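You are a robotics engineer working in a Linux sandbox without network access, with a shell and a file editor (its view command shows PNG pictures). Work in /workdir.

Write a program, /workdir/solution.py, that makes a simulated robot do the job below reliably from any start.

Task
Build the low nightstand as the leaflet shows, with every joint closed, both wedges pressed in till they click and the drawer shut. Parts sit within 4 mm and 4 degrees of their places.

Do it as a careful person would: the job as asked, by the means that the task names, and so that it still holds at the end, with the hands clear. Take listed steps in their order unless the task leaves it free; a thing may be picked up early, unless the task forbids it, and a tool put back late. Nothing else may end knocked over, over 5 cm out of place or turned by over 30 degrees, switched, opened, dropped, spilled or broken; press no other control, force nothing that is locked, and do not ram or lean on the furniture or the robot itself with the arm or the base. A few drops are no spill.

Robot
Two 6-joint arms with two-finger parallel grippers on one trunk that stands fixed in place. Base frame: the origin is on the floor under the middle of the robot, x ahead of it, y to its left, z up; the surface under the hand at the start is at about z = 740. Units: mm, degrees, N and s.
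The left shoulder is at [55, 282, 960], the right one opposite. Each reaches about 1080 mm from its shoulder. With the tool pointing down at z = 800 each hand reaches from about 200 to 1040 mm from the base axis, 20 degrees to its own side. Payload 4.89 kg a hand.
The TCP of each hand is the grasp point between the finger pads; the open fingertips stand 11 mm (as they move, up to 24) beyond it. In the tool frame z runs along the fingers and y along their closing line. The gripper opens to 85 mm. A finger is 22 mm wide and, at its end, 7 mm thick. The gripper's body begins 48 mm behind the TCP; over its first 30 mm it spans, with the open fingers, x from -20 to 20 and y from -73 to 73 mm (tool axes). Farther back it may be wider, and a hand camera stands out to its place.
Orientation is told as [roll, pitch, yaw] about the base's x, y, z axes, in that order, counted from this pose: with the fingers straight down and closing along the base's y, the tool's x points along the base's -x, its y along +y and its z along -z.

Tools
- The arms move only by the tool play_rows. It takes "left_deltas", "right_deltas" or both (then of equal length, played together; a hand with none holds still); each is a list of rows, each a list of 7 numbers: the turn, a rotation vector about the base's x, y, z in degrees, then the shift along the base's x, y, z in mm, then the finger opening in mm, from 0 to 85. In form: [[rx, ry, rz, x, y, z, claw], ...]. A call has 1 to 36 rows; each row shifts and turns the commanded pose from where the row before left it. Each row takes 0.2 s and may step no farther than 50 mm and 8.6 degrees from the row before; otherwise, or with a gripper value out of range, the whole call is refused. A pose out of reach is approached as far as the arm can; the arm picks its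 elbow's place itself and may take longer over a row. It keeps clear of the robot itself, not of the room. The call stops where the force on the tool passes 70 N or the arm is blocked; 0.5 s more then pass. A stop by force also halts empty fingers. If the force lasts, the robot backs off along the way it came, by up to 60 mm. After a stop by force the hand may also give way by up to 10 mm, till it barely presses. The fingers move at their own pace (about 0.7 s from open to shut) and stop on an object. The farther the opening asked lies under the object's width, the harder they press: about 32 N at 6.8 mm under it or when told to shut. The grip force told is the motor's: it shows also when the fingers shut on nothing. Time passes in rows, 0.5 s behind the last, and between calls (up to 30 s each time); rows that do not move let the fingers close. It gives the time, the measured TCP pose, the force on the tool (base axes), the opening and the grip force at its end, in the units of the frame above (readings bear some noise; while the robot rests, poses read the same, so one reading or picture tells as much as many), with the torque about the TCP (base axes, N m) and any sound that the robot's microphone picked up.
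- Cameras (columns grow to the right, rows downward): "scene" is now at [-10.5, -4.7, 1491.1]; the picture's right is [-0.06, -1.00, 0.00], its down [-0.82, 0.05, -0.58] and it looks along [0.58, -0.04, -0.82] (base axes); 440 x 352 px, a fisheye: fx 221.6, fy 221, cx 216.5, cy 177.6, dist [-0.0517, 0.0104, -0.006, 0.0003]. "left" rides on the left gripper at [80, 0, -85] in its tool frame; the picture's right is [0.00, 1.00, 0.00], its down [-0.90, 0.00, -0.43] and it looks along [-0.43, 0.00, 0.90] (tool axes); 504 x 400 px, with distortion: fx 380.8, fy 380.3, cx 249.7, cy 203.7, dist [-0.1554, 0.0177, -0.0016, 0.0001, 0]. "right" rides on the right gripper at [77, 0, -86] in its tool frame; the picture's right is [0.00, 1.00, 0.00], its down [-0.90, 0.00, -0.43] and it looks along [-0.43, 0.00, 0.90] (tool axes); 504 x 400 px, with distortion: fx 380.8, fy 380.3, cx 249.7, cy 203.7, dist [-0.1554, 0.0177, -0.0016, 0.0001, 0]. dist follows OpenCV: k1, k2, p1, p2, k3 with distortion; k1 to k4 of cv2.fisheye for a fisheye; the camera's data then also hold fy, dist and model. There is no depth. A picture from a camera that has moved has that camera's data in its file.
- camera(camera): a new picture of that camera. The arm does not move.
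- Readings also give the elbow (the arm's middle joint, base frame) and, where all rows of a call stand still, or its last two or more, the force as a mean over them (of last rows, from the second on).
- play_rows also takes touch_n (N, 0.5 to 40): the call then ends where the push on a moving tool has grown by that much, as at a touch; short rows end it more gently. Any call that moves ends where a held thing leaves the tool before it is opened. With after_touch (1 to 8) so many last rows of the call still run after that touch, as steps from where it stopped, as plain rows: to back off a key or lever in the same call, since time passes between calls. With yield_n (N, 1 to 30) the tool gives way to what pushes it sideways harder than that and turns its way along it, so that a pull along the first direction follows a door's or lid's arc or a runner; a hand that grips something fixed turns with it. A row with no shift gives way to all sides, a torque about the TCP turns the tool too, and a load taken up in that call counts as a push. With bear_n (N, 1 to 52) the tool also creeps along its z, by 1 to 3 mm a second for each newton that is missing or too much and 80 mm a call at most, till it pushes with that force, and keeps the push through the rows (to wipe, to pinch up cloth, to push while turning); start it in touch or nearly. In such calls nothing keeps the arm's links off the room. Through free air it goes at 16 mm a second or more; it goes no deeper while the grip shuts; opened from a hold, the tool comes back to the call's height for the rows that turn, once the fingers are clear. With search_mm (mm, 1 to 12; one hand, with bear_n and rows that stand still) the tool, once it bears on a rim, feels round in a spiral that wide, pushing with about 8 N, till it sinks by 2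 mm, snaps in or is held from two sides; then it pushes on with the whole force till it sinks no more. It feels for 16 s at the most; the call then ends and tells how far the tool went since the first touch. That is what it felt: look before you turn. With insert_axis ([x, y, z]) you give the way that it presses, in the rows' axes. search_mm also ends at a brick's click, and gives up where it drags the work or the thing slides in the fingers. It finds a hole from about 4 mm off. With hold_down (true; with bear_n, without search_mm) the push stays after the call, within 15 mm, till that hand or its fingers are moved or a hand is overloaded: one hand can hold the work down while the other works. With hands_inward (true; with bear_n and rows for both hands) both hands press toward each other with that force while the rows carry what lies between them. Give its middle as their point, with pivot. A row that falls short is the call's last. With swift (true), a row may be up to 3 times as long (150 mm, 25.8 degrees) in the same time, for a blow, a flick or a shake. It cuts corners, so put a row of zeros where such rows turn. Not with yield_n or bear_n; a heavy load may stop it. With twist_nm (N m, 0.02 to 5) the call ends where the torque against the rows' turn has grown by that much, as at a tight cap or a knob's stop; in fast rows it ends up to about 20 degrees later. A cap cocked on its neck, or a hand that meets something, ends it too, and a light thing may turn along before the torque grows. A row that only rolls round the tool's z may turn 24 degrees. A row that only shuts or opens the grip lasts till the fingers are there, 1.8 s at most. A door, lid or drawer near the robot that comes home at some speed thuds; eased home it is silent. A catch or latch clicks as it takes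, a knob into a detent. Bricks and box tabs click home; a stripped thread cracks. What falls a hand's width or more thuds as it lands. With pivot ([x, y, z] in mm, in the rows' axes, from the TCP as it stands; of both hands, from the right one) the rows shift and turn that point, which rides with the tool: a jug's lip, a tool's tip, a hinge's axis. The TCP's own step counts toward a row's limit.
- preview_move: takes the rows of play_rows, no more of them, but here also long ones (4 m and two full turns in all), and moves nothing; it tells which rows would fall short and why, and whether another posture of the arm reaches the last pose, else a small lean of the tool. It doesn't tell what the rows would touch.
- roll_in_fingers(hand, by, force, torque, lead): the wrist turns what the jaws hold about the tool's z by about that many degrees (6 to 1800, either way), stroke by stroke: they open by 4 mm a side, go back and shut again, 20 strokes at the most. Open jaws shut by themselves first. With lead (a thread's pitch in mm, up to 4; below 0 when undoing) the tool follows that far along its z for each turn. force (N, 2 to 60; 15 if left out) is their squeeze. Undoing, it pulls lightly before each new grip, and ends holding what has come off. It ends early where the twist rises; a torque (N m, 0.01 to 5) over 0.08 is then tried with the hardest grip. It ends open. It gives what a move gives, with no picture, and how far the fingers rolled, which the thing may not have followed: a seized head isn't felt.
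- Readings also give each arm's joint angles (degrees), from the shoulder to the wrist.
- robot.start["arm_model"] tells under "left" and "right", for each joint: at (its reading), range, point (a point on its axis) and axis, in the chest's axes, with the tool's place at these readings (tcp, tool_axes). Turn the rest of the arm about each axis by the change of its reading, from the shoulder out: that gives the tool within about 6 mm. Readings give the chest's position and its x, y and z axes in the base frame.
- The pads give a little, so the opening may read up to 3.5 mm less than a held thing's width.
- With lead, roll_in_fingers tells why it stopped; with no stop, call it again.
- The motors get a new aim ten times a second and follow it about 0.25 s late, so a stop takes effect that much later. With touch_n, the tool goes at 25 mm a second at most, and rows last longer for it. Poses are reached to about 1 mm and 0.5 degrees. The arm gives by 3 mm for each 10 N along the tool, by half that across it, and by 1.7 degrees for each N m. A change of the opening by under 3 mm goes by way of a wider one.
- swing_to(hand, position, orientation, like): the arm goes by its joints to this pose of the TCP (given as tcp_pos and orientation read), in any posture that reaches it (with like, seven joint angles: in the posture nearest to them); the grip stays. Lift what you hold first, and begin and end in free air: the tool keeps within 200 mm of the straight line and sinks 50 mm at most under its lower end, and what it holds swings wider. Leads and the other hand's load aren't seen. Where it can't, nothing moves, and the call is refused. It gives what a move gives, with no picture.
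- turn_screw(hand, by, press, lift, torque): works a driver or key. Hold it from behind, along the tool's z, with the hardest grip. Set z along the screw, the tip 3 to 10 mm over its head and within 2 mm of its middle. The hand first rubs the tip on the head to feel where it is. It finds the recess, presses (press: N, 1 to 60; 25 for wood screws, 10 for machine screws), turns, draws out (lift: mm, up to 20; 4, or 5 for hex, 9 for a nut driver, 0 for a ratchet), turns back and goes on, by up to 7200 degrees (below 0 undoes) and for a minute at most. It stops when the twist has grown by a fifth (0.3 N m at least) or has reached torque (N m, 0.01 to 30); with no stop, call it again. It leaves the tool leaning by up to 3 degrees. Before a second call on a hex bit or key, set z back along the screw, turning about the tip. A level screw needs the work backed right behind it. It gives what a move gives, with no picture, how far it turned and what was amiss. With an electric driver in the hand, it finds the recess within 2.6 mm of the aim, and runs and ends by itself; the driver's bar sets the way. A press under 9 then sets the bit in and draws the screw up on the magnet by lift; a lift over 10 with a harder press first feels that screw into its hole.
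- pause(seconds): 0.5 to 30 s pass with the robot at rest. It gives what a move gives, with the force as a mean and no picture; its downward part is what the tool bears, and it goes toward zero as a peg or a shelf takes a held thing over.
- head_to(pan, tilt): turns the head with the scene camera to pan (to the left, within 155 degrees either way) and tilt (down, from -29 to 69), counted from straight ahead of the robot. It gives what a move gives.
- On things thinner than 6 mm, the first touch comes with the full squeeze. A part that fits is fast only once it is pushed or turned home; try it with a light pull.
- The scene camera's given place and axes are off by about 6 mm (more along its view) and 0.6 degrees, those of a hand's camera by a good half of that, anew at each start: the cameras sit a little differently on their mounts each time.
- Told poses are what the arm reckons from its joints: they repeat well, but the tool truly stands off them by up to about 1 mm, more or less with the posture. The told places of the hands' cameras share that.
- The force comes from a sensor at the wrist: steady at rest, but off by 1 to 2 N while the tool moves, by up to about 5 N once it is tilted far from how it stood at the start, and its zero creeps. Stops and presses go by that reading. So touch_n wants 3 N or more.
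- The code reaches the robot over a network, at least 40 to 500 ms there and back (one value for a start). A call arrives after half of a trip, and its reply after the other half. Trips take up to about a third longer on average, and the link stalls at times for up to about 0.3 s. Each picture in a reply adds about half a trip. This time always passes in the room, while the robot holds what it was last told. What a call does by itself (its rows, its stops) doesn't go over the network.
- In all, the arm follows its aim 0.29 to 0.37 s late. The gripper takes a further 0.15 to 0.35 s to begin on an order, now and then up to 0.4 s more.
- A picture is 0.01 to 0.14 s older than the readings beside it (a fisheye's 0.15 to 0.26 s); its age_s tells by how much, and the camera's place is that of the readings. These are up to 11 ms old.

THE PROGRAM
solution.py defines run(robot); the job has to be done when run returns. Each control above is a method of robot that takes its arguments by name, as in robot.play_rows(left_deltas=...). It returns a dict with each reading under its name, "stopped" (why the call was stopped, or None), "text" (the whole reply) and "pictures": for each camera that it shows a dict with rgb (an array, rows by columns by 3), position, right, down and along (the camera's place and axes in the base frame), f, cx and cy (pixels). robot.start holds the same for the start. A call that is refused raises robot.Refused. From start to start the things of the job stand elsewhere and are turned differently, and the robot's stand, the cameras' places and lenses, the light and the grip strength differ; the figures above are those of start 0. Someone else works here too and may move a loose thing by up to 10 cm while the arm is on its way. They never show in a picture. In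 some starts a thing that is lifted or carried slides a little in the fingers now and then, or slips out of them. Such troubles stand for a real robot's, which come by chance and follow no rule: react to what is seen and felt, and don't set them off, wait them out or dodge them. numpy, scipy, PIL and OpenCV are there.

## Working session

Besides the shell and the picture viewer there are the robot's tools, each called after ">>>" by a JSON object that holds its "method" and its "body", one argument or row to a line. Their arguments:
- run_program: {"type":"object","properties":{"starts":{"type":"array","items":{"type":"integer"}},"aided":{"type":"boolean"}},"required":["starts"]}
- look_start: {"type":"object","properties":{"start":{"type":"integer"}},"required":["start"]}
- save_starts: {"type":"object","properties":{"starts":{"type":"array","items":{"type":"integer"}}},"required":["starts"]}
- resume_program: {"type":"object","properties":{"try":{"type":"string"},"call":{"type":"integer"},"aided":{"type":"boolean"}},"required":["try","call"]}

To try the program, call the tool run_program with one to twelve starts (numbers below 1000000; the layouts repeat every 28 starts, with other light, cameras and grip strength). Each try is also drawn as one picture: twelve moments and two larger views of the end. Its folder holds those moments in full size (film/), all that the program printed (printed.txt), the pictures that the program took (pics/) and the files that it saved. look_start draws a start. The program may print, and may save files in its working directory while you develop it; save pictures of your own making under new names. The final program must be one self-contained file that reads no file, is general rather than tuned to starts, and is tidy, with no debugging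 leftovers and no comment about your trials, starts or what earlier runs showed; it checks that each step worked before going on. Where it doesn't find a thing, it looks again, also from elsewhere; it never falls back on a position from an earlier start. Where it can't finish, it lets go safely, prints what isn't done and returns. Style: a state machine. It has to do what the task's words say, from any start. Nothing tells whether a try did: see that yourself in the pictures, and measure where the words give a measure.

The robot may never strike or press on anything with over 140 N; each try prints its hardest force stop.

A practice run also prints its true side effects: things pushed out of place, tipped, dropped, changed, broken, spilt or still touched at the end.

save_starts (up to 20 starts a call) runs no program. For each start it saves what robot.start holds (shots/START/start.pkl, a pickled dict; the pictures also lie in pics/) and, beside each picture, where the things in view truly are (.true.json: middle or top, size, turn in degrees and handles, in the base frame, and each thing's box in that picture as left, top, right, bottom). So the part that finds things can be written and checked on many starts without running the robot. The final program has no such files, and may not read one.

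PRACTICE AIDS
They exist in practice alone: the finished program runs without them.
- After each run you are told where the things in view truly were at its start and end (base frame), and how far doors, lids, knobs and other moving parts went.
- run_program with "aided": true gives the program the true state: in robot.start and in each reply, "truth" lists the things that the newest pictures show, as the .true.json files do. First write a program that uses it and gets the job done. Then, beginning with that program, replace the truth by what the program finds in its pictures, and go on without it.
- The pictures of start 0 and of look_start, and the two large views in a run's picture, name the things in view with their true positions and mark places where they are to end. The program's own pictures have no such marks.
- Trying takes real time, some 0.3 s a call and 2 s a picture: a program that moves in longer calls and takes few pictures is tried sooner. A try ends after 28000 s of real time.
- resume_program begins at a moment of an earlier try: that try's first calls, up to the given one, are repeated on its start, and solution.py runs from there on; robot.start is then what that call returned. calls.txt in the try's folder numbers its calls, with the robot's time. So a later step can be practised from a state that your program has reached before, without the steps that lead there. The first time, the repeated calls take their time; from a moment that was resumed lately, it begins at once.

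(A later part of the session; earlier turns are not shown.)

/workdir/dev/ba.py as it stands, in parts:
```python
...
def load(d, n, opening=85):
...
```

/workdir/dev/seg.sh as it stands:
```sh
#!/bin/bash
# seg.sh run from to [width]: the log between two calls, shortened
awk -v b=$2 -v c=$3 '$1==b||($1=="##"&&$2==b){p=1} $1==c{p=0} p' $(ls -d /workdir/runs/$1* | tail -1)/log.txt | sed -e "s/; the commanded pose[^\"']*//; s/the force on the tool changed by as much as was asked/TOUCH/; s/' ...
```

```bash
cd /workdir && grep -E "^##|STEP|!!|CHECKED|FOUND" runs/035_start14/log.txt | tail -42 | cut -c1-170; echo; dev/seg.sh 035_start14 $(grep "^## .* PICK_UP right wedge" runs/035_start14/log.txt | head -1 | cut -d' ' -f2) 9999 180 | head -70
```

```text
   STEP JOIN hand 1 w 26.0 cover 0.69 [-113.   -4.   26.] [-0.01 -0.   -1.  ] station None None 0.1s
## 378 JOIN right side arm t=1168
## 391 CHECK right side arm t=1202
   CHECKED right side arm CHOOSE [[-0.2, -0.0, 0.2]] [-3.  -0.4  0.6  0.3 -0.8 -0. ]
   STEP PICK_UP hand 1 w 6.0 cover 0.27 [ 0.  8. 44.] [-0.   -0.5  -0.87] station None None 1.4s
## 397 PICK_UP left wedge t=1220
   STEP JOIN hand 1 w 6.0 cover 0.26 [-0.  8. 45.] [-0.   -0.5  -0.87] station None None 0.5s
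## 403 JOIN left wedge t=1236
## 414 CHECK left wedge t=1266
   CHECKED left wedge PRESS [[-0.5, -0.4, 1.6]] [-4.7  0.2  1.9 -0.2  0.  -0.4]
## 420 PRESS left wedge t=1281
## 426 CHECK left wedge t=1299
   CHECKED left wedge CHOOSE [[-0.1, -0.2, -0.1]] [-5.   1.  -0.3 -0.3 -0.5 -1.2]
   STEP PICK_UP hand 1 w 6.0 cover 0.22 [ 0. 17. 42.] [-0.   -0.71 -0.71] station None None 1.5s
## 432 PICK_UP right wedge t=1311
   STEP JOIN hand 1 w 6.0 cover 0.27 [-0. 16. 40.] [-0.   -0.7  -0.71] station None None 0.9s
## 441 JOIN right wedge t=1341
!! TROUBLE 451 JOIN the wedge has shifted too far in the right hand
## 451 FIND right wedge t=1368
!! TROUBLE 451 PLAN there is no way to get the wedge to its place
## 451 FIND right wedge t=1368
!! TROUBLE 464 FIND the base is not where it was
## 464 FIND right wedge t=1400
!! TROUBLE 477 FIND the base is not where it was
## 477 FIND right wedge t=1444
!! TROUBLE 490 FIND the base is not where it was
## 490 FIND right wedge t=1487
   FOUND base [ 841. -333.  759.] mine-true [24.6, -21.2, 0.0] tilt 0 2.8s
## 503 FIND right wedge t=1528
   FOUND wedge [ 670. -431. 1124.] mine-true [-22.0, -1.9, 7.3] tilt 2 3.2s
## 508 FIND right wedge t=1536
!! TROUBLE 508 PLAN there is no way to get the wedge to its place
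## 508 FIND right wedge t=1536
   FOUND base [ 844. -336.  759.] mine-true [27.7, -24.0, -0.0] tilt 0 3.1s
## 521 FIND right wedge t=1563
   FOUND wedge [ 668. -431. 1125.] mine-true [-23.7, -1.1, 7.6] tilt 2 2.2s
## 524 FIND right wedge t=1570
!! TROUBLE 524 PLAN there is no way to get the wedge to its place
## 524 FIND right wedge t=1570
!! TROUBLE 537 FIND the base is not where it was
## 537 FIND right wedge t=1595
!! TROUBLE 550 FIND the base is not where it was

   FIT wedge 3 n=63 share=0.73 moved [-1.2  0.2 -0.4  0.1 -0.1 -0.7] mine-true [-0.3 0.7 -0.5] tilt 1
   FIT wedge 3 n=63 share=0.74 moved [ 0.  -0.  -0.  -0.1 -0.1 -0.1] mine-true [-0.2 0.5 -0.5] tilt 1
   FIT left side arm 3 n=1671 share=0.70 moved [ 0.   0.1 -0.1 -0.  -0.  -0. ] mine-true [0.2 0.1 -0.6] tilt 1
   FIT post 3 n=320 share=0.72 moved [ 0.   0.2 -0.2 -0.  -0.  -0.2] mine-true [0.1 0.4 -0.1] tilt 1
   FIT wedge 3 n=63 share=0.74 moved [ 0.  -0.  -0.  -0.  -0.  -0.1] mine-true [-0.0 0.5 -0.7] tilt 1
   FIT left side arm 3 n=1666 share=0.70 moved [ 0.  0. -0. -0. -0. -0.] mine-true [0.3 0.2 -0.7] tilt 1
   FIT post 3 n=326 share=0.72 moved [ 0.   0.2 -0.2 -0.  -0.   0. ] mine-true [0.2 0.4 -0.2] tilt 1
   ALL wedge 3 n=63 share=0.74 moved [ 0.2  0.3 -0.3 -0.4 -0.4 -0.5] mine-true [-0.0 0.5 -0.7] tilt 1
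   ALL left side arm 3 n=1662 share=0.70 moved [-0.8  0.6 -0.5 -0.1  0.  -0. ] mine-true [0.3 0.3 -0.8] tilt 1
   ALL post 3 n=326 share=0.72 moved [ 0.1  0.7 -0.1  0.  -0.2 -1. ] mine-true [0.1 0.4 0.1] tilt 1
   CHECKED left wedge CHOOSE [[-0.1 -0.2 -0.1]] [-5.   1.  -0.3 -0.3 -0.5 -1.2]
   STEP PICK_UP hand 1 w 6.0 cover 0.22 [ 0. 17. 42.] [-0.   -0.71 -0.71] station None None 1.5s
## 432 PICK_UP right wedge
433  Lx16 d=[-369.9 504.8 -27.5] c=34 -> [499.0 380.5 1129.9] [0.0 -0.2 -0.1] F[1.2 -0.7 -0.3] M[0.1 0.16 0.04] w=34.1 g=0.1 
434  Rx31 d=[272.4 522.8 -293.7] c=32 -> [752.3 -76.6 835.7] [0.0 -44.7 -88.9] F[-0.2 -0.5 -1.7] M[-0.09 0.06 -0.02] w=31.9 g=0.0 
   FIT wedge 1 n=34 share=0.78 moved [-1.  -1.1  0.  -0.  -0.   0.1] mine-true [-0.9 -1.1 0.0] tilt 0
436 T12} Rx9 d=[0.3 -47.3 -46.5] c=32 -> [753.0 -123.9 789.6] [0.0 -45.2 -88.9] F[-0.8 -0.3 -1.3] M[-0.11 0.02 0.04] w=31.9 g=0.0 
437  Rx1 d=[0.0 0.0 0.0] c=0 -> [752.1 -123.8 789.5] [0.0 -45.2 -88.9] F[-0.6 -0.6 -1.9] M[-0.12 0.03 0.02] w=6.5 g=34.5 
438  Rx5 d=[0.0 0.0 40.0] c=0 -> [752.7 -124.1 829.5] [0.0 -45.2 -88.9] F[-1.1 -1.5 -1.0] M[0.06 -0.03 0.05] w=6.5 g=34.8 
   FIT wedge 1 n=28 share=0.94 moved [-1.   0.1 -0.9 -0.1 -1.2 -0. ] mine-true [-0.7 -2.1 0.7] tilt 1
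440  Lx17 d=[47.1 -488.3 -247.7] c=34 -> [545.7 -107.6 882.7] [0.1 -52.7 -8.9] F[0.6 -0.5 2.0] M[0.08 0.31 0.11] w=34.1 g=0.2 
   FIT wedge 2 n=41 share=0.93 moved [-0.9  0.2 -1.8 -0.1 -0.6  0. ] mine-true [-0.8 -0.9 0.9] tilt 1
   STEP JOIN hand 1 w 6.0 cover 0.27 [-0. 16. 40.] [-0.   -0.7  -0.71] station None None 0.9s
## 441 JOIN right wedge
442  Lx19 d=[-46.6 488.4 247.2] c=34 -> [499.5 380.2 1130.0] [-0.2 -0.1 0.1] F[0.9 -0.3 0.0] M[0.05 0.1 0.02] w=34.1 g=0.0 
443  Rx36 d=[-35.0 -281.7 309.9] c=0 -> [717.7 -405.5 1139.5] [8.8 -38.5 -14.4] F[-0.1 0.3 1.0] M[-0.06 0.15 -0.07] w=6.0 g=34.1 
444  Rx6 d=[-41.5 -24.4 -7.3] c=0 -> [676.2 -430.5 1132.1] [-0.2 -44.7 4.4] F[-1.0 1.0 1.1] M[-0.13 0.1 -0.16] w=6.0 g=34.2 
   FIT wedge 1 n=7 share=0.90 moved [-7.8 -0.  -3.   0.   1.4 -0. ] mine-true [2.2 0.5 -0.1] tilt 2
446  Lx16 d=[167.0 -602.8 56.7] c=34 -> [666.1 -223.0 1186.5] [0.0 -52.3 -83.4] F[2.1 0.5 -0.1] M[-0.02 0.17 -0.21] w=34.1 g=0.1 
   FIT wedge 2 n=23 share=0.83 moved [-6.2  0.  -5.   0.  -1.4 -0. ] mine-true [0.6 0.2 0.5] tilt 2
448  Lx2 d=[5.8 -28.9 -15.0] c=34 -> [671.8 -251.6 1171.9] [0.0 -52.4 -83.4] F[2.2 0.5 -0.3] M[-0.05 0.19 -0.22] w=34.1 g=0.0 
450  Lx5 d=[-85.9 -34.4 -0.3] c=34 -> [585.5 -285.4 1172.3] [0.1 -52.6 -53.5] F[2.2 0.0 0.8] M[0.12 0.26 -0.15] w=34.1 g=0.0 
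   FIT wedge 4 n=45 share=0.86 moved [ 0.1 -0.1  0.2  0.  -0.3 -0. ] mine-true [0.6 0.3 0.4] tilt 2
   ALL wedge 4 n=44 share=0.80 moved [ 0.6 -0.  -1.2  0.   0.1  0. ] mine-true [-0.7 0.2 0.8] tilt 2
   ALL right side arm 4 n=1144 share=0.86 moved [-0.3  1.2 -0.3  0.2 -0.1  0. ] mine-true [1.0 0.2 -0.2] tilt 1
   ALL post 4 n=225 share=0.81 moved [-0.6  1.4 -0.1  0.1  0.1  0.3] mine-true [1.0 0.6 0.3] tilt 1
!! TROUBLE 451 JOIN the wedge has shifted too far in the right hand
## 451 FIND right wedge
!! TROUBLE 451 PLAN there is no way to get the wedge to its place
## 451 FIND right wedge
452  Lx12 d=[119.5 278.8 -213.6] c=85 -> [705.2 -6.9 958.7] [0.0 -19.7 -20.1] F[1.1 -0.2 1.3] M[0.04 0.2 0.03] w=85.2 g=0.1 
454  Lx7 d=[107.9 200.0 91.1] c=85 -> [813.7 192.9 1049.6] [-0.1 -9.5 -64.7] F[0.8 0.1 0.3] M[-0.02 0.1 0.01] w=85.2 g=0.0 
456  Lx8 d=[-18.6 -23.3 43.7] c=85 -> [794.8 169.3 1093.1] [0.1 0.7 -10.3] F[0.9 -0.3 0.2] M[0.04 0.12 0.01] w=85.2 g=0.0 
458  Lx5 d=[-98.8 105.6 -69.6] c=85 -> [695.5 274.8 1023.1] [-0.1 -24.9 -19.9] F[0.9 -0.4 0.8] M[0.08 0.18 0.05] w=85.2 g=0.1 
460  Lx12 d=[124.3 -20.7 12.0] c=85 -> [820.7 254.5 1035.2] [0.0 -9.5 65.3] F[0.2 -0.3 0.4] M[0.02 0.02 0.05] w=85.2 g=0.1 
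462  Lx10 d=[-15.9 146.8 66.1] c=85 -> [804.3 401.6 1101.0] [-0.1 0.4 -0.2] F[0.6 -0.2 0.1] M[0.02 0.06 0.03] w=85.2 g=0.0 
464  Lx8 d=[-305.1 -20.8 29.1] c=85 -> [499.5 380.8 1130.1] [0.0 0.2 -0.1] F[1.1 0.3 0.2] M[-0.03 0.12 0.03] w=85.2 g=0.1 
!! TROUBLE 464 FIND the base is not where it was
## 464 FIND right wedge
465  Lx12 d=[205.5 -387.4 -171.1] c=85 -> [705.1 -6.9 959.2] [-0.2 -19.6 -19.7] F[1.1 0.2 0.9] M[-0.01 0.21 0.03] w=85.2 g=0.0 
467  Lx7 d=[108.2 199.8 90.7] c=85 -> [812.9 193.2 1050.2] [0.1 -9.7 -65.0] F[0.9 -0.6 0.2] M[0.09 0.13 0.01] w=85.2 g=0.0 
469  Lx8 d=[-17.6 -24.4 42.6] c=85 -> [796.0 168.6 1092.9] [0.2 0.6 -10.0] F[1.2 -0.2 -0.2] M[0.05 0.15 0.02] w=85.2 g=0.1 
471  Lx5 d=[-99.8 106.1 -69.3] c=85 -> [695.9 274.8 1023.8] [0.0 -24.6 -19.9] F[1.5 0.0 0.6] M[0.04 0.24 0.02] w=85.2 g=0.0 
473  Lx12 d=[123.8 -20.5 11.7] c=85 -> [819.5 254.2 1035.0] [-0.1 -9.5 64.9] F[0.4 -0.2 -0.3] M[0.02 0.05 0.04] w=85.2 g=0.0 
475  Lx10 d=[-14.5 146.9 66.3] c=85 -> [805.7 400.8 1101.5] [0.0 0.4 -0.1] F[0.9 -0.2 0.2] M[0.04 0.09 0.01] w=85.2 g=0.1 
477  Lx8 d=[-306.5 -20.5 28.8] c=85 -> [498.8 381.3 1129.7] [0.0 -0.2 0.0] F[1.1 -0.4 -0.3] M[0.08 0.14 0.02] w=85.2 g=0.1 
!! TROUBLE 477 FIND the base is not where it was
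## 477 FIND right wedge
478  Lx12 d=[206.2 -387.9 -170.6] c=85 -> [705.5 -6.1 959.1] [-0.3 -19.0 -19.9] F[1.8 -0.3 0.9] M[0.06 0.29 0.03] w=85.2 g=0.0 
480  Lx7 d=[107.8 199.0 90.7] c=85 -> [812.9 192.6 1050.0] [0.2 -9.6 -65.2] F[1.4 -0.3 0.4] M[0.04 0.19 0.01] w=85.2 g=0.1 
482  Lx9 d=[-17.9 -23.0 43.3] c=85 -> [795.7 168.7 1093.6] [0.1 0.6 -9.7] F[1.0 0.2 -0.3] M[-0.03 0.12 0.01] w=85.2 g=0.0 
484  Lx5 d=[-99.5 106.2 -70.0] c=85 -> [695.8 275.7 1023.2] [-0.1 -24.7 -19.9] F[1.1 -0.2 0.6] M[0.05 0.19 0.04] w=85.2 g=0.0 
486  Lx12 d=[124.0 -21.0 12.1] c=85 -> [819.8 254.2 1035.8] [0.0 -9.8 64.8] F[0.7 -0.1 0.1] M[0.0 0.09 0.04] w=85.2 g=0.1 
488  Lx10 d=[-14.8 147.0 65.4] c=85 -> [805.5 401.3 1101.0] [0.1 0.6 0.0] F[0.7 -0.2 -0.2] M[0.02 0.07 0.01] w=85.2 g=0.0 
490  Lx8 d=[-306.4 -20.8 29.4] c=85 -> [498.5 380.8 1130.2] [-0.1 -0.2 0.0] F[0.9 0.0 0.4] M[0.0 0.14 0.03] w=85.2 g=0.0 
!! TROUBLE 490 FIND the base is not where it was
## 490 FIND right wedge
491  Lx12 d=[206.5 -387.4 -171.1] c=85 -> [705.2 -6.9 959.0] [0.0 -19.1 -19.8] F[0.7 -0.1 1.0] M[0.03 0.15 0.03] w=85.2 g=0.1 
493  Lx7 d=[108.1 200.1 91.0] c=85 -> [813.4 193.0 1050.0] [0.0 -9.6 -65.0] F[1.1 0.0 0.7] M[0.03 0.14 0.0] w=85.2 g=0.1 
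495  Lx8 d=[-18.1 -23.7 42.9] c=85 -> [794.9 169.3 1093.3] [0.0 0.3 -9.9] F[1.0 -0.4 0.0] M[0.05 0.11 0.0] w=85.2 g=0.1 
```

```bash
cd /workdir && grep -E "^##|STEP|!!|FOUND" runs/035_start2/log.txt | sed -n '1,200p' | grep -A14 -m1 "CHECK left side arm" | cut -c1-150; ls runs/035_start2/*CHOOSE* | tail -12 | xargs -n1 basename | tr '\n' ' '; for s in $(seq 0 19); do python - <<E
import json,glob
o={}
for f in glob.glob('/workdir/shots/$s/pics/*.true.json'):
    d=json.load(open(f))
    for t in (d['things'] if isinstance(d,dict) else d):
        if 'side arm' in t['name']: o[t['name']]=(t['centre'][:2], t.get('turned', t.get('turn', t.get('yaw'))))
print($s, o.get('right side arm'), o.get('left side arm'))
E
done
```

```text
## 319 CHECK left side arm t=924
!! TROUBLE 322 PLAN there is no way to get the right side arm to its place
## 322 FIND right side arm t=933
   FOUND base [ 812. -306.  759.] mine-true [-0.2, -0.3, 0.0] tilt 0 9.4s
## 342 FIND right side arm t=977
   FOUND right side arm [1094. -555.  765.] mine-true [-0.4, -1.0, -0.0] tilt 90 1.3s
## 348 FIND right side arm t=993
!! TROUBLE 348 PLAN there is no way to get the right side arm to its place
## 348 FIND right side arm t=993
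   FOUND base [ 812. -306.  759.] mine-true [-0.3, -0.2, 0.0] tilt 0 9.4s
## 368 FIND right side arm t=1031
   FOUND right side arm [1094. -555.  765.] mine-true [-0.4, -0.8, -0.0] tilt 90 1.3s
## 374 FIND right side arm t=1048
!! TROUBLE 374 PLAN there is no way to get the right side arm to its place
## 374 FIND right side arm t=1048
state_0251_CHOOSE.pkl state_0292_CHOOSE.pkl state_0305_CHOOSE.pkl state_0322_CHOOSE.pkl state_0348_CHOOSE.pkl state_0374_CHOOSE.pkl state_0400_CHOOSE.pkl state_0426_CHOOSE.pkl state_0452_CHOOSE.pkl state_0478_CHOOSE.pkl state_0504_CHOOSE.pkl state_0530_CHOOSE.pkl 0 ([951.0, -552.0], 29.0) ([781.0, -579.0], 148.0)
1 ([944.0, -587.0], 34.0) ([780.0, -553.0], 154.0)
2 ([1094.0, -554.0], 19.0) ([789.0, -572.0], 156.0)
3 ([943.0, -592.0], 27.0) ([788.0, -560.0], 163.0)
4 ([1025.0, -554.0], 45.0) ([802.0, -547.0], 164.0)
5 ([1036.0, -569.0], 19.0) ([793.0, -556.0], 165.0)
6 ([1072.0, -564.0], 10.0) ([807.0, -555.0], 163.0)
7 ([996.0, -548.0], 17.0) ([796.0, -579.0], 146.0)
8 ([973.0, -557.0], 29.0) ([817.0, -575.0], 151.0)
9 ([1022.0, -562.0], 15.0) ([817.0, -564.0], 161.0)
10 ([1032.0, -559.0], 7.0) ([808.0, -565.0], 164.0)
11 ([1008.0, -554.0], -2.0) ([778.0, -582.0], 152.0)
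12 ([990.0, -586.0], 37.0) ([808.0, -560.0], 143.0)
13 ([924.0, -604.0], 28.0) ([777.0, -550.0], 158.0)
14 ([991.0, -560.0], 49.0) ([796.0, -568.0], 164.0)
15 ([972.0, -590.0], 32.0) ([789.0, -565.0], 150.0)
16 ([1011.0, -559.0], 38.0) ([786.0, -595.0], 146.0)
17 ([1077.0, -574.0], 50.0) ([801.0, -551.0], 140.0)
18 ([1033.0, -560.0], 48.0) ([800.0, -565.0], 152.0)
19 ([994.0, -559.0], 44.0) ([795.0, -584.0], 145.0)
```

View /workdir/runs/035_start2/film.png

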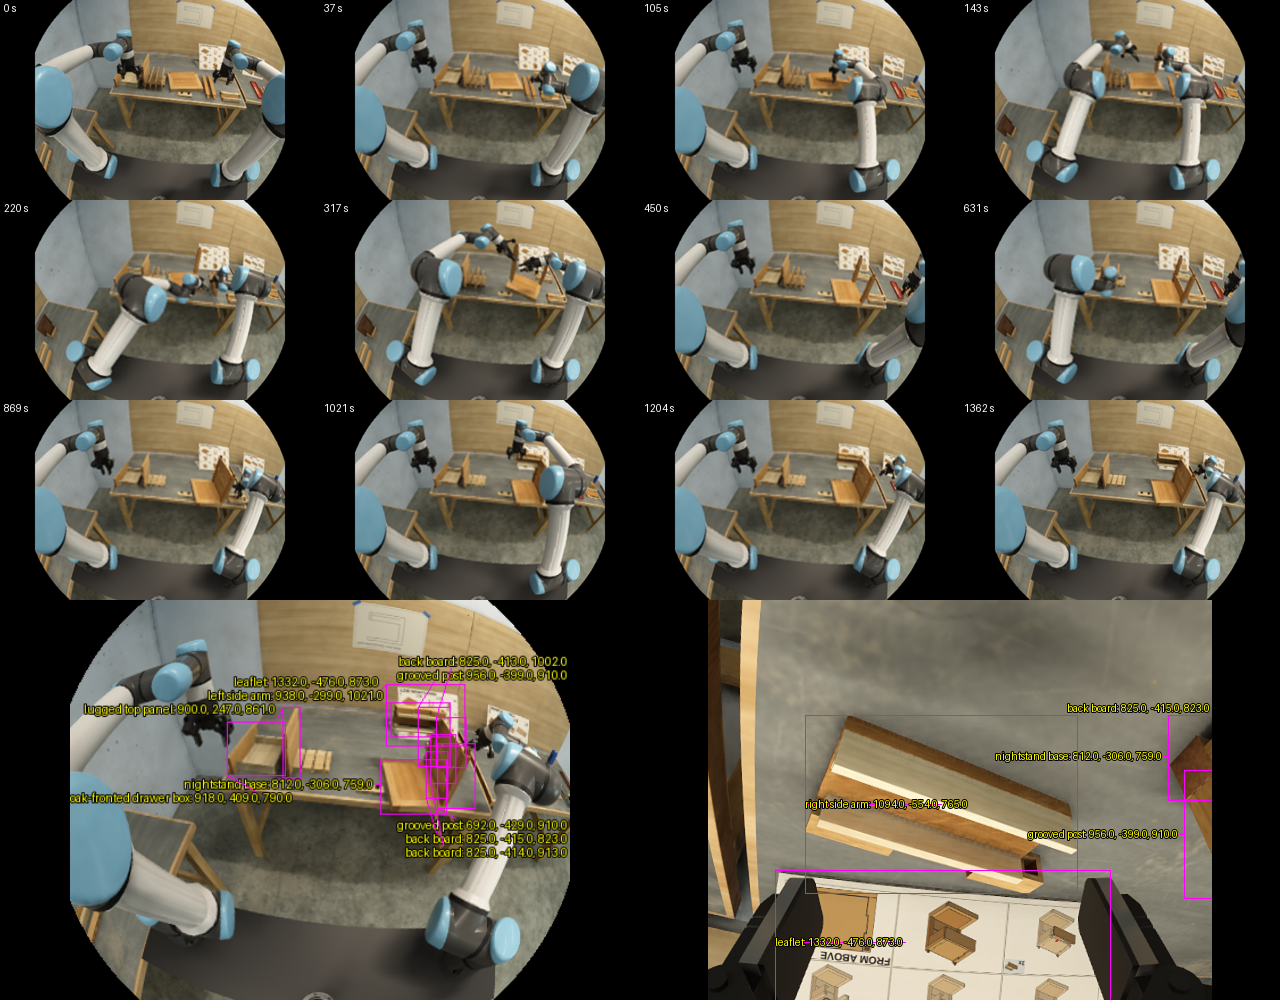

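```bash
cd /workdir; wc -l src/*.py; cat src/z_machine.py
```

```text
   281 src/a_geometry.py
    96 src/a_kinematics.py
    59 src/b_parts.py
   425 src/c_vision.py
   287 src/d_motion.py
    32 src/e_bench.py
   269 src/f_finding.py
   116 src/g_grasps.py
   359 src/h_planning.py
   161 src/i_handling.py
   304 src/j_joints.py
   190 src/z_machine.py
  2579 total


# ---------------------------------------------------------------------------
# The state machine
# ---------------------------------------------------------------------------
State = enum.Enum("State", "SURVEY CHOOSE PLAN SLIDE PICK_UP SET_DOWN HAND_OVER JOIN CHECK PRESS TOW RECOVER FIND LEAVE END")
MOST_TROUBLES, MOST_STATES = 14, 120   # for one joint


class Builder:
    """Each state has a method of its name, which does its work and gives the next state."""

    def __init__(self, robot):
        self.bench = Bench(robot)
        self.joints = leaflet(self.bench)
        self.state, self.troubles, self.states = State.SURVEY, [], 0
        self.joint = self.part = self.path = self.step = self.grasps = None
        self.missing = {}   # things to be looked for, and how far from where they were

    def advance(self):
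        self.states += 1
        if len(self.troubles) > MOST_TROUBLES or self.states > MOST_STATES:
            self.state = State.LEAVE
        try:
            self.state = getattr(self, self.state.name.lower())()
        except Trouble as trouble:
            print(f"{self.state.name}: {trouble}")
            self.troubles.append((self.state, trouble))
            self.state = State.RECOVER

    def survey(self):
        survey(self.bench)
        return State.CHOOSE

    def choose(self):
        """Settles what is next: a joint, or the towing of the base, or a part that is in the way of that."""
        bench, open_joints = self.bench, [joint for joint in self.joints if not joint.closed]
        if not open_joints:
            return State.LEAVE
        self.joint, self.path, bench.attempt = open_joints[0], None, None
        if self.joint.part:
            return State.CHECK
        held = [hand.load for hand in bench.hands if hand.load]
        post, sites = self.joints[0].part, [POST_SITE] * (not self.joints[1].closed) + [SITE]
        if post and off_site(post, sites[0]) > (2 if self.joints[2].closed and len(self.troubles) < 4 else 1):
            legs = [towing_path(bench, post, start, site) for start, site in zip([bench.base.pose, *sites], sites)]
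            ways = {part: legs[0] if part.shape is POST else sum(legs, []) for part in bench.loose()}
            self.path, parts = legs[0], held or [part for part in ways if is_in_the_way(part, ways[part])]
            if not parts:
                return State.TOW
            self.part = min(parts, key=lambda part: part.middle[0])
            self.path = ways[self.part]
        elif held:
            self.part, self.path = held[0], None if held[0].shape is self.joint.shape else [bench.base.pose]
        elif self.part not in bench.loose(self.joint.shape):
            self.part = min(bench.loose(self.joint.shape), key=lambda part: abs(part.middle[1]))
        self.joint = next(joint for joint in open_joints if joint.shape is self.part.shape)
        return State.PLAN

    def plan(self):
        """Settles the next thing to do with the part."""
        bench, part, joint = self.bench, self.part, self.joint
        transfer = Clearing(bench, part, self.path) if self.path else Transfer(bench, part)
        self.grasps, self.step = transfer.grasps, None
        if not transfer.held:
            if self.path and part.shape is not POST:
                self.step = best_slide(bench, part, transfer.slide_cost)
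            elif joint is self.joints[0] and joint.costs(transfer, transfer.any).min() > 4:
                self.step = best_slide(bench, bench.base, functools.partial(cost_with_base_slid, transfer, joint))
            if not self.step and not np.isfinite(transfer.present()).any():
                self.step = best_slide(bench, part, Transfer(bench, part).slide_cost)
            if self.step:
                return State.SLIDE
        costs = None if self.path else joint.costs(transfer, transfer.any)
        self.step = transfer.aside(joint) if self.path else transfer.first_step(costs.min(0))
        if self.step is None:
            raise Trouble(f"there is no way to get the {part.name} to its place")
        if not transfer.held:
            return State.PICK_UP
        if self.step.station is None:
            part.local = part.local @ inv(joint.turns[costs[:, self.step.hold[0], -1].argmin()])
            return State.JOIN
        return State.SET_DOWN if self.step.taken is None else State.HAND_OVER

    def slide(self):
        slide(*self.step)
        return State.CHOOSE

    def pick_up(self):
        side, grasp = self.step.hold
        pick_up(self.bench.hands[side], self.part, self.grasps.poses[grasp], self.grasps.widths[grasp])
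        return State.PLAN

    def set_down(self):
        set_down(self.part.carrier, self.step.station)
        return State.CHOOSE

    def hand_over(self):
        grasp = self.step.taken
        hand_over(self.part.carrier, self.step.station, self.grasps.poses[grasp], self.grasps.widths[grasp])
        return State.PLAN

    def join(self):
        self.joint.make(self.part.carrier)
        return State.CHECK

    def check(self):
        joint = self.joint
        joint.inspect()
        if joint.in_line(joint.part, 4):
            if joint.is_home():
                joint.closed, self.troubles, self.states, self.bench.failed = True, [], 0, []
                return State.CHOOSE
            if joint.presses < 3:
                return State.PRESS
        self.reopen(joint.part)
        raise Trouble(f"the {joint.name} does not sit as it should")

    def reopen(self, part):
        """Takes a part for loose again."""
        for joint in self.joints:
            if joint.part is part:
                joint.part, joint.closed = None, False
        part.pass_to(None)

    def press(self):
        self.joint.press()
        return State.CHECK

    def tow(self):
        tow(self.bench, self.joints[0].part, self.path)
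        return State.CHOOSE

    def recover(self):
        """Gets the hands clear, and notes what has to be looked for or done in another way."""
        bench, (state, trouble) = self.bench, self.troubles[-1]
        if isinstance(trouble, Slipped):
            if state is State.JOIN and self.joint.in_line(trouble.thing, 8):
                trouble.thing.pass_to(bench.base)
                self.joint.receive(trouble.thing)
            else:
                self.missing[trouble.thing] = 200
        elif isinstance(trouble, Lost) and state is not State.FIND:
            thing = trouble.thing
            if thing is self.joint.part and any(getattr(earlier, "thing", None) is thing and then is State.CHECK
                                                for then, earlier in self.troubles[:-1]):
                self.reopen(thing)
            self.missing[bench.base if thing.carrier is bench.base else thing] = 120
        elif state is State.PLAN:
            self.missing = {bench.base: 120, self.part: 120}
        elif state in (State.PICK_UP, State.SLIDE, State.HAND_OVER) and not isinstance(trouble, NoWay):
            self.missing[self.part] = 120
        if bench.attempt and not isinstance(trouble, Slipped):
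            bench.failed.append(bench.attempt)
        for hand in bench.hands:
            hand.retreat()
        return State.SURVEY if state is State.SURVEY else State.FIND

    def find(self):
        if not self.missing:
            return State.CHOOSE
        thing, reach = next(iter(self.missing.items()))
        if isinstance(thing.carrier, Hand):
            del self.missing[thing]
            find_in_hand(thing.carrier)
            return State.FIND
        before = thing.pose
        find_again(self.bench, thing, reach)
        if thing.strayed(before) > 15:
            self.bench.failed = []
        del self.missing[thing]
        return State.FIND

    def leave(self):
        """Lets go of what is still held, takes the hands away and tells what is not done."""
        for hand in self.bench.hands:
            for action in (lay_aside, lower_and_let_go, Hand.park):
                try:
                    action(hand)
                except Trouble as trouble:
                    print(f"LEAVE: {trouble}")
        undone = [joint.name for joint in self.joints if not joint.closed]
        print("Not done: " + ", ".join(undone) if undone else "The nightstand is built.")
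        return State.END


def run(robot):
    builder = Builder(robot)
    while builder.state is not State.END:
        builder.advance()
```

```bash
cd /workdir; cat src/j_joints.py
```

```text
# ---------------------------------------------------------------------------
# The joints, in the base's frame
# ---------------------------------------------------------------------------
class Joint:
    """The place of one part in the nightstand, and the way of putting it there."""
    shape = None
    turns = [np.eye(4)]   # the turns that leave the part the same
    inward = -Z           # the direction in which it goes home
    way = ()              # shifts from the seat: where the hand lets go, places it passes, where it starts
    entry = ()            # the shift at which the part is about to meet its mates
    tips = ()             # the points of the part that have to find their way in
    play = (1, 1, 4)      # and by how much they may miss it
    lead = 10             # how far from the entry it has surely found its way
    probes = [(1.4 * x, 1.4 * y, 0) for x, y in ((1, 0), (-1, 0), (0, 1), (0, -1), (1, 1), (-1, -1), (1, -1), (-1, 1))]
    pushes = (8, 16)      # the forces with which the hand tries to bring it in
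    drop = 2.5            # how far it may be short of its depth when it is let go
    button = ()           # the point at which it is pressed home
    press_force = 20      # and how hard

    def __init__(self, bench, name, seat, mates=()):
        self.bench, self.name, self.seat, self.mates = bench, name, seat, mates
        self.part, self.presses, self.closed = None, 0, False

    def preference(self, grasps):
        """Costs of grasps that do not suit the joint."""
        return 0.0

    def guides(self):
        """The things that the part goes into, with their leeway."""
        return {mate.part: SEATED for mate in self.mates} or {self.bench.base: SETTLED}

    def aim(self, by=(0, 0, 0)):
        """The seat so shifted, where the mates as last seen put it."""
        nominal = shift(*by) @ self.seat
        tips = place(nominal, self.tips)
        errors = [mate.part.local @ inv(mate.seat) for mate in self.mates if mate.part] or [np.eye(4)]
        if len(errors) == 1:
            middle, found, yaw = tips.mean(0), place(errors[0], tips.mean(0)), heading(errors[0])
        else:
            nearest = [tips[norm(tips[:, :2] - mate.seat[:2, 3], axis=1).argmin()] for mate in self.mates]
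            ends = np.array([place(error, tip) for error, tip in zip(errors, nearest)])
            middle, found = np.mean(nearest, 0), ends.mean(0)
            yaw = np.degrees(np.cross(unit(nearest[1] - nearest[0]), unit(ends[1] - ends[0]))[2])
        return self.bench.base.pose @ shift(*found) @ spin(Z, yaw) @ shift(*-middle) @ nominal

    def passages(self):
        """The ways by which the part can get to its seat, each as poses from the last to the first."""
        return [[self.aim(by) for by in self.way]]

    def costs(self, transfer, among):
        """For each of the part's turns, the costs of making the joint with each hold."""
        among = among + self.preference(transfer.grasps)
        return np.array([np.min([transfer.along(np.array(poses) @ same, among) for poses in self.passages()], 0)
                         + among + transfer.rolling(self.aim() @ same) for same in self.turns])

    def error(self, part, by=(0, 0, 0)):
        """How far the part's tips are from the seat so shifted, in the base's axes."""
        return (place(part.pose, self.tips) - place(self.aim(by), self.tips)) @ self.bench.base.pose[:3, :3]

    def short(self, part, by=(0, 0, 0)):
        """How far the part has yet to go to the seat so shifted."""
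        return -(self.error(part, by) @ self.inward).min()

    def in_line(self, part, by):
        """Whether the part is within so many mm of its way in."""
        errors = self.error(part)
        return (norm(np.cross(errors, self.inward), axis=1).max() < by and gap(part.pose, self.aim())[1] < 1.5 * by
                and self.short(part) < norm(self.entry) + by - 4)

    def question(self, part, spread, scales):
        return Question({part: spread, **self.guides()}, self.bench.things, place(part.pose, self.tips),
                        self.bench.base.pose[:3, :3].T / np.array(scales)[:, None])

    def measure(self, hand):
        """Finds how the held part stands to its mates, with the other hand's camera too if need be."""
        part, views = hand.load, check_hold(hand)
        question = self.question(part, HELD, self.play)
        for view in views:
            question.add(view)
        views += look_into(question, [hand.other], 0.7, 2)
        confirm(views, part, HELD, enough=WELL_SHOWN)
        confirm_all(views, question.spreads)
        tools = [hand.tool_for(self.aim(by)) for by in np.linspace(self.entry, self.way[0], 8)]
        if Space(hand.arm, self.bench.solids([part]), part.clamped).tool_clearance(tools).min() < -1:
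            raise NoWay(f"the {part.name} has shifted too far in the {hand.side} hand")
        beside = Space(hand.arm, hand.other.solids(), 85, part)
        if beside.tool_clearance(tools + [tools[-1] @ shift(z=-BACK_OFF)]).min() < SAFE_GAP:
            hand.other.park()

    def align(self, hand, by):
        """Brings the held part to the seat so shifted, to within the arm's finest steps; tells whether the way was free."""
        aim = self.aim(by)
        if hand.line(hand.tool_for(aim), 5, touch_n=8):
            return False
        for _ in range(4):
            pose = hand.load.pose
            askew = np.abs(turn_vector(aim[:3, :3] @ pose[:3, :3].T)).max() > 0.36
            off = (place(aim, self.tips) - place(pose, self.tips)).mean(0)
            if not askew and np.abs(off).max() < 0.62:
                break
            hand.glide(hand.tool_for(aim if askew else moved(pose, off * (np.abs(off) > 0.5))), 5)
        return True

    def make(self, hand):
        """Puts the held part in and lets go of it."""
        part = hand.load
        hand.approach(hand.tool_for(self.aim(self.way[-1])))
        outset = hand.pose
        for _ in range(3):
            self.measure(hand)
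            if self.enter(hand, part) and self.insert(hand, part):
                self.receive(part)
                let_go(hand, self.bench.base)
                return
            hand.glide(moved(hand.pose, min(self.short(part, self.entry), 0) * self.bench.base.pose[:3, :3] @ self.inward), 6)
            hand.glide(outset, 6)
        raise Trouble(f"the {self.name} does not go in")

    def enter(self, hand, part):
        """Tries gently whether the part enters where it should, or else a little beside that."""
        if not self.align(hand, self.entry):
            return False
        start, axes = hand.pose, self.bench.base.pose[:3, :3]
        for probe in ((0, 0, 0), *self.probes):
            if any(probe):
                hand.play([moved(hand.pose, -3 * axes @ self.inward), moved(start, axes @ (probe + self.inward))])
            self.advance(hand, self.lead + self.short(part, self.entry), 1.3, 4)
            if self.short(part, self.entry) < 2.5 - self.lead:
                return True
        return False

    def receive(self, part):
        self.part, self.presses = part, 0

    def advance(self, hand, length, step, force):
        """Moves the hand inward till it has gone so far or pushes so hard."""
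        return hand.line(moved(hand.pose, length * self.bench.base.pose[:3, :3] @ self.inward), step, touch_n=force)

    def insert(self, hand, part):
        """Moves the part in till it bears, and tells whether it is then as deep as it should be."""
        for push in self.pushes:
            if self.short(part, self.way[0]) > 1.5:
                self.advance(hand, self.short(part, self.way[0]) + 1 + push / 3, 4, push)
        return self.short(part, self.way[0]) < self.drop

    def inspect(self):
        """Finds how the part that was put in sits."""
        part, hand = self.part, min(self.bench.hands, key=lambda hand: gap(hand.pose, self.part.pose)[0])
        left_at = self.error(part).mean(0) @ self.inward
        part.pose = self.aim(self.inward * left_at * (self.inward[2] == 0))
        spread = np.array(ASKEW) + 5 * np.append(np.abs(self.inward), np.zeros(3))
        question, views = self.question(part, spread, (2, 2, 2) - np.abs(self.inward)), [hand.look()]
        question.add(views[0])
        views += look_into(question, self.bench.hands, 0.7, 2)
        confirm(views, part, spread, [self.aim(-depth * self.inward) for depth in np.arange(0, norm(self.entry), 14)])
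        confirm_all(views, question.spreads)

    def is_home(self):
        return self.short(self.part) < 2

    def press(self):
        """Presses the part home with the fingertips."""
        part, inward = self.part, self.bench.base.pose[:3, :3] @ self.inward
        self.presses += 1
        found = fingertips_on(self.bench, part, place(part.pose, self.button), inward, self.short(part) * inward)
        if not found:
            raise Trouble(f"no hand can press the {self.name} home")
        hand, tool = found
        hand.glide(come_before(hand, part, inv(part.pose) @ tool, 0, ASKEW), 10, touch_n=12)
        start = hand.pose
        self.push_home(hand, self.short(part) + 20)
        part.pose = moved(part.pose, inward * np.clip((hand.pose - start)[:3, 3] @ inward - 8, 0, self.short(part)))
        hand.glide(moved(hand.pose, -20 * inward), 10)
        hand.glide(hand.pose @ shift(z=-BACK_OFF), 15, touch_n=12)

    def push_home(self, hand, length):
        self.advance(hand, length + self.press_force / 3, 4, self.press_force)


class PostJoint(Joint):
    shape, way, entry, tips = POST, [(0, 0, 0), (0, 0, 48)], (0, 0, 38), [(0, 0, -34)]
    drop, button = 14, (0, 0, 298)

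    def preference(self, grasps):
        heights, upward = grasps.poses[:, 2, 3], grasps.poses[:, 2, 2]
        return np.where((heights < 140) & (upward < 0.05), np.maximum(heights - 80, 0) / 60, np.inf)


class BoardJoint(Joint):
    shape, tips = BOARD, [(0, -122, 0), (0, 122, 0)]
    turns = [np.eye(4), spin(Z, 180), shift(z=90) @ spin(X, 180), shift(z=90) @ spin(Y, 180)]
    play, pushes, drop, button = (1.2, 1.2, 4), (8, 12), 10, (0, 0, 90)
    leans, dip = (38, -38), 5.4
    threading = [(2.5, 45, 3), (2.5, 32, 3), (-2.5, 32, 3), (-2.5, 26, 0), (0, 24, 0), (0, 7, 0), (0, -4, 0)]

    def __init__(self, bench, name, seat, mates):
        super().__init__(bench, name, seat, mates)
        self.depth = mates[0].seat[2, 3] + POST.solids[0, 2, 1] - seat[2, 3]
        self.way, self.entry = [(0, 0, 4), (0, 0, self.depth / 2), (0, 0, self.depth + 38)], (0, 0, self.depth + 32)

    def leaning(self, lean, dip, aside=0, rise=0, tilt=0):
        """The board as it leans on one rim of the grooves and dips into them, or so far aside and above that and tilted."""
        side = np.sign(lean)
        return (self.aim((0, aside, self.depth - 1 + rise)) @ spin(X, tilt)
                @ shift(x=4.4 * side) @ spin(Y, lean) @ shift(-4 * side, 0, -dip))

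    def threaded(self, lean):
        """The leaning board's poses on its way down between the posts' tenons, one end ahead of the other."""
        return [self.leaning(lean, self.dip, *stage) for stage in self.threading]

    def passages(self):
        *inside, above = super().passages()[0]
        return [[*inside, *self.threaded(lean)[::-3], above] for lean in self.leans]

    def enter(self, hand, part):
        """Leans the board, so that its lower edge is a wedge that the grooves centre, and stands it up in them."""
        hand.other.park()
        space = Space(hand.arm, self.bench.solids([part]), part.clamped)

        def leeway(lean):
            joints, slack = hand.arm.joints(hand.tool_for(np.array([part.pose, *self.threaded(lean)])))
            return min(slack.min() + 1, space.clearance(joints, 12).min(), 100 - np.ptp(joints, axis=0).max())

        lean = max(self.leans, key=leeway)
        if leeway(lean) < -1:
            raise NoWay(f"the {hand.side} hand cannot lean the {part.name}")
        _, *between, last = map(hand.tool_for, self.threaded(lean))
        turning = [hand.tool_for(self.leaning(share * lean, self.dip, *self.threading[0])) for share in np.linspace(0.1, 1, 10)]
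        if hand.follow(turning, 15, touch_n=8) or hand.follow(between, 4, touch_n=8):
            return False
        hand.line(last, 1.3, touch_n=4)
        high = (part.pose - self.leaning(lean, self.dip))[2, 3]
        if high > 3:
            return False
        rising = [self.leaning(share * lean, np.interp(share, (0, 0.3, 1), (12, 5, self.dip)), 0, high)
                  @ shift(x=np.sign(lean) * np.interp(share, (0, 0.25, 0.8, 1), (0, 2.5, 2.5, 0)))
                  for share in np.linspace(0.95, 0.001, 20)]
        return not hand.follow([hand.tool_for(pose) for pose in rising], 8, touch_n=14)


class ArmJoint(Joint):
    way, entry, tips = [(0, 0, 0), (0, 0, 34), (-12, 0, 40)], (0, 0, 32), [(0, 0, 0)]
    button = (-24, 0, 28)

    def __init__(self, bench, name, shape, post):
        super().__init__(bench, name, shift(*post.seat[:3, 3] + POST.solids[0, 2, 1] * Z), [post])
        self.shape = shape


class WedgeJoint(Joint):
    shape, turns = WEDGE, [np.eye(4), spin(Z, 180)]
    way, entry, tips = [(0, 0, 4), (0, 0, 30)], (0, 0, 18.5), [(0, 0, 0)]
    pushes, drop, button, press_force = (6,), 5, (0, 0, 34), 40

    def make(self, hand):
        self.clicks_before = self.bench.clicks
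        super().make(hand)

    def guides(self):
        arm = self.mates[0]
        return {arm.part: SEATED, arm.mates[0].part: SEATED}

    def is_home(self):
        """It has clicked, or it is at its depth and gives no further."""
        return self.bench.clicks > self.clicks_before or self.presses > 1 and self.short(self.part) < 1.2


class PanelJoint(Joint):
    shape, tips = PANEL, [(0, -122.5, 0), (0, 122.5, 0)]
    turns = [np.eye(4), spin(Z, 180), shift(z=14) @ spin(X, 180), shift(z=14) @ spin(Y, 180)]
    way, entry = [(0, 0, 0), (0, 0, 45)], (0, 0, 32)
    play, pushes, drop, button = (2.5, 1.5, 4), (5,), 6, (0, 0, 14)
    probes = [(0, 2, 0), (0, -2, 0), (3, 0, 0), (-3, 0, 0)]


class DrawerJoint(Joint):
    shape, tips, inward = DRAWER, [(195, -112.8, 0), (195, 112.8, 0)], X
    way, entry = [(-30, 0, 0), (-130, 0, 4), (-220, 0, 5)], (-203, 0, 5)
    play, pushes, drop, button = (5, 2, 3), (10,), 10, (-18, 0, 35)
    lead, probes = 20, [(0, 0, 3), (0, 2, 0), (0, -2, 0), (0, 0, -3)]

    def insert(self, hand, part):
        if not super().insert(hand, part):
            return False
        hand.line(moved(hand.pose, -9 * Z), 2, touch_n=4)
        return True

    def push_home(self, hand, length):
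        self.advance(hand, max(length - 20, 1), 4, 12)
        self.advance(hand, 22, 1.3, 7)


def leaflet(bench):
    """The joints in the order in which they are to be made."""
    posts = [PostJoint(bench, "right post", shift(110, -133, 38)),
             PostJoint(bench, "left post", shift(110, 133, 38) @ spin(Z, 180))]
    boards = [BoardJoint(bench, f"{name} back board", shift(110, 0, 38 + 90 * level), posts)
              for level, name in enumerate(("lowest", "middle", "top"))]
    arms = [ArmJoint(bench, "left side arm", LEFT_ARM, posts[1]), ArmJoint(bench, "right side arm", RIGHT_ARM, posts[0])]
    wedges = [WedgeJoint(bench, f"{side} wedge", shift(z=13.6) @ arm.seat, [arm]) for side, arm in zip(("left", "right"), arms)]
    return [*posts, *boards, *arms, *wedges, PanelJoint(bench, "top panel", shift(11.5, 0, 308), arms),
            DrawerJoint(bench, "drawer", shift(-106, 0, 235), arms)]
```

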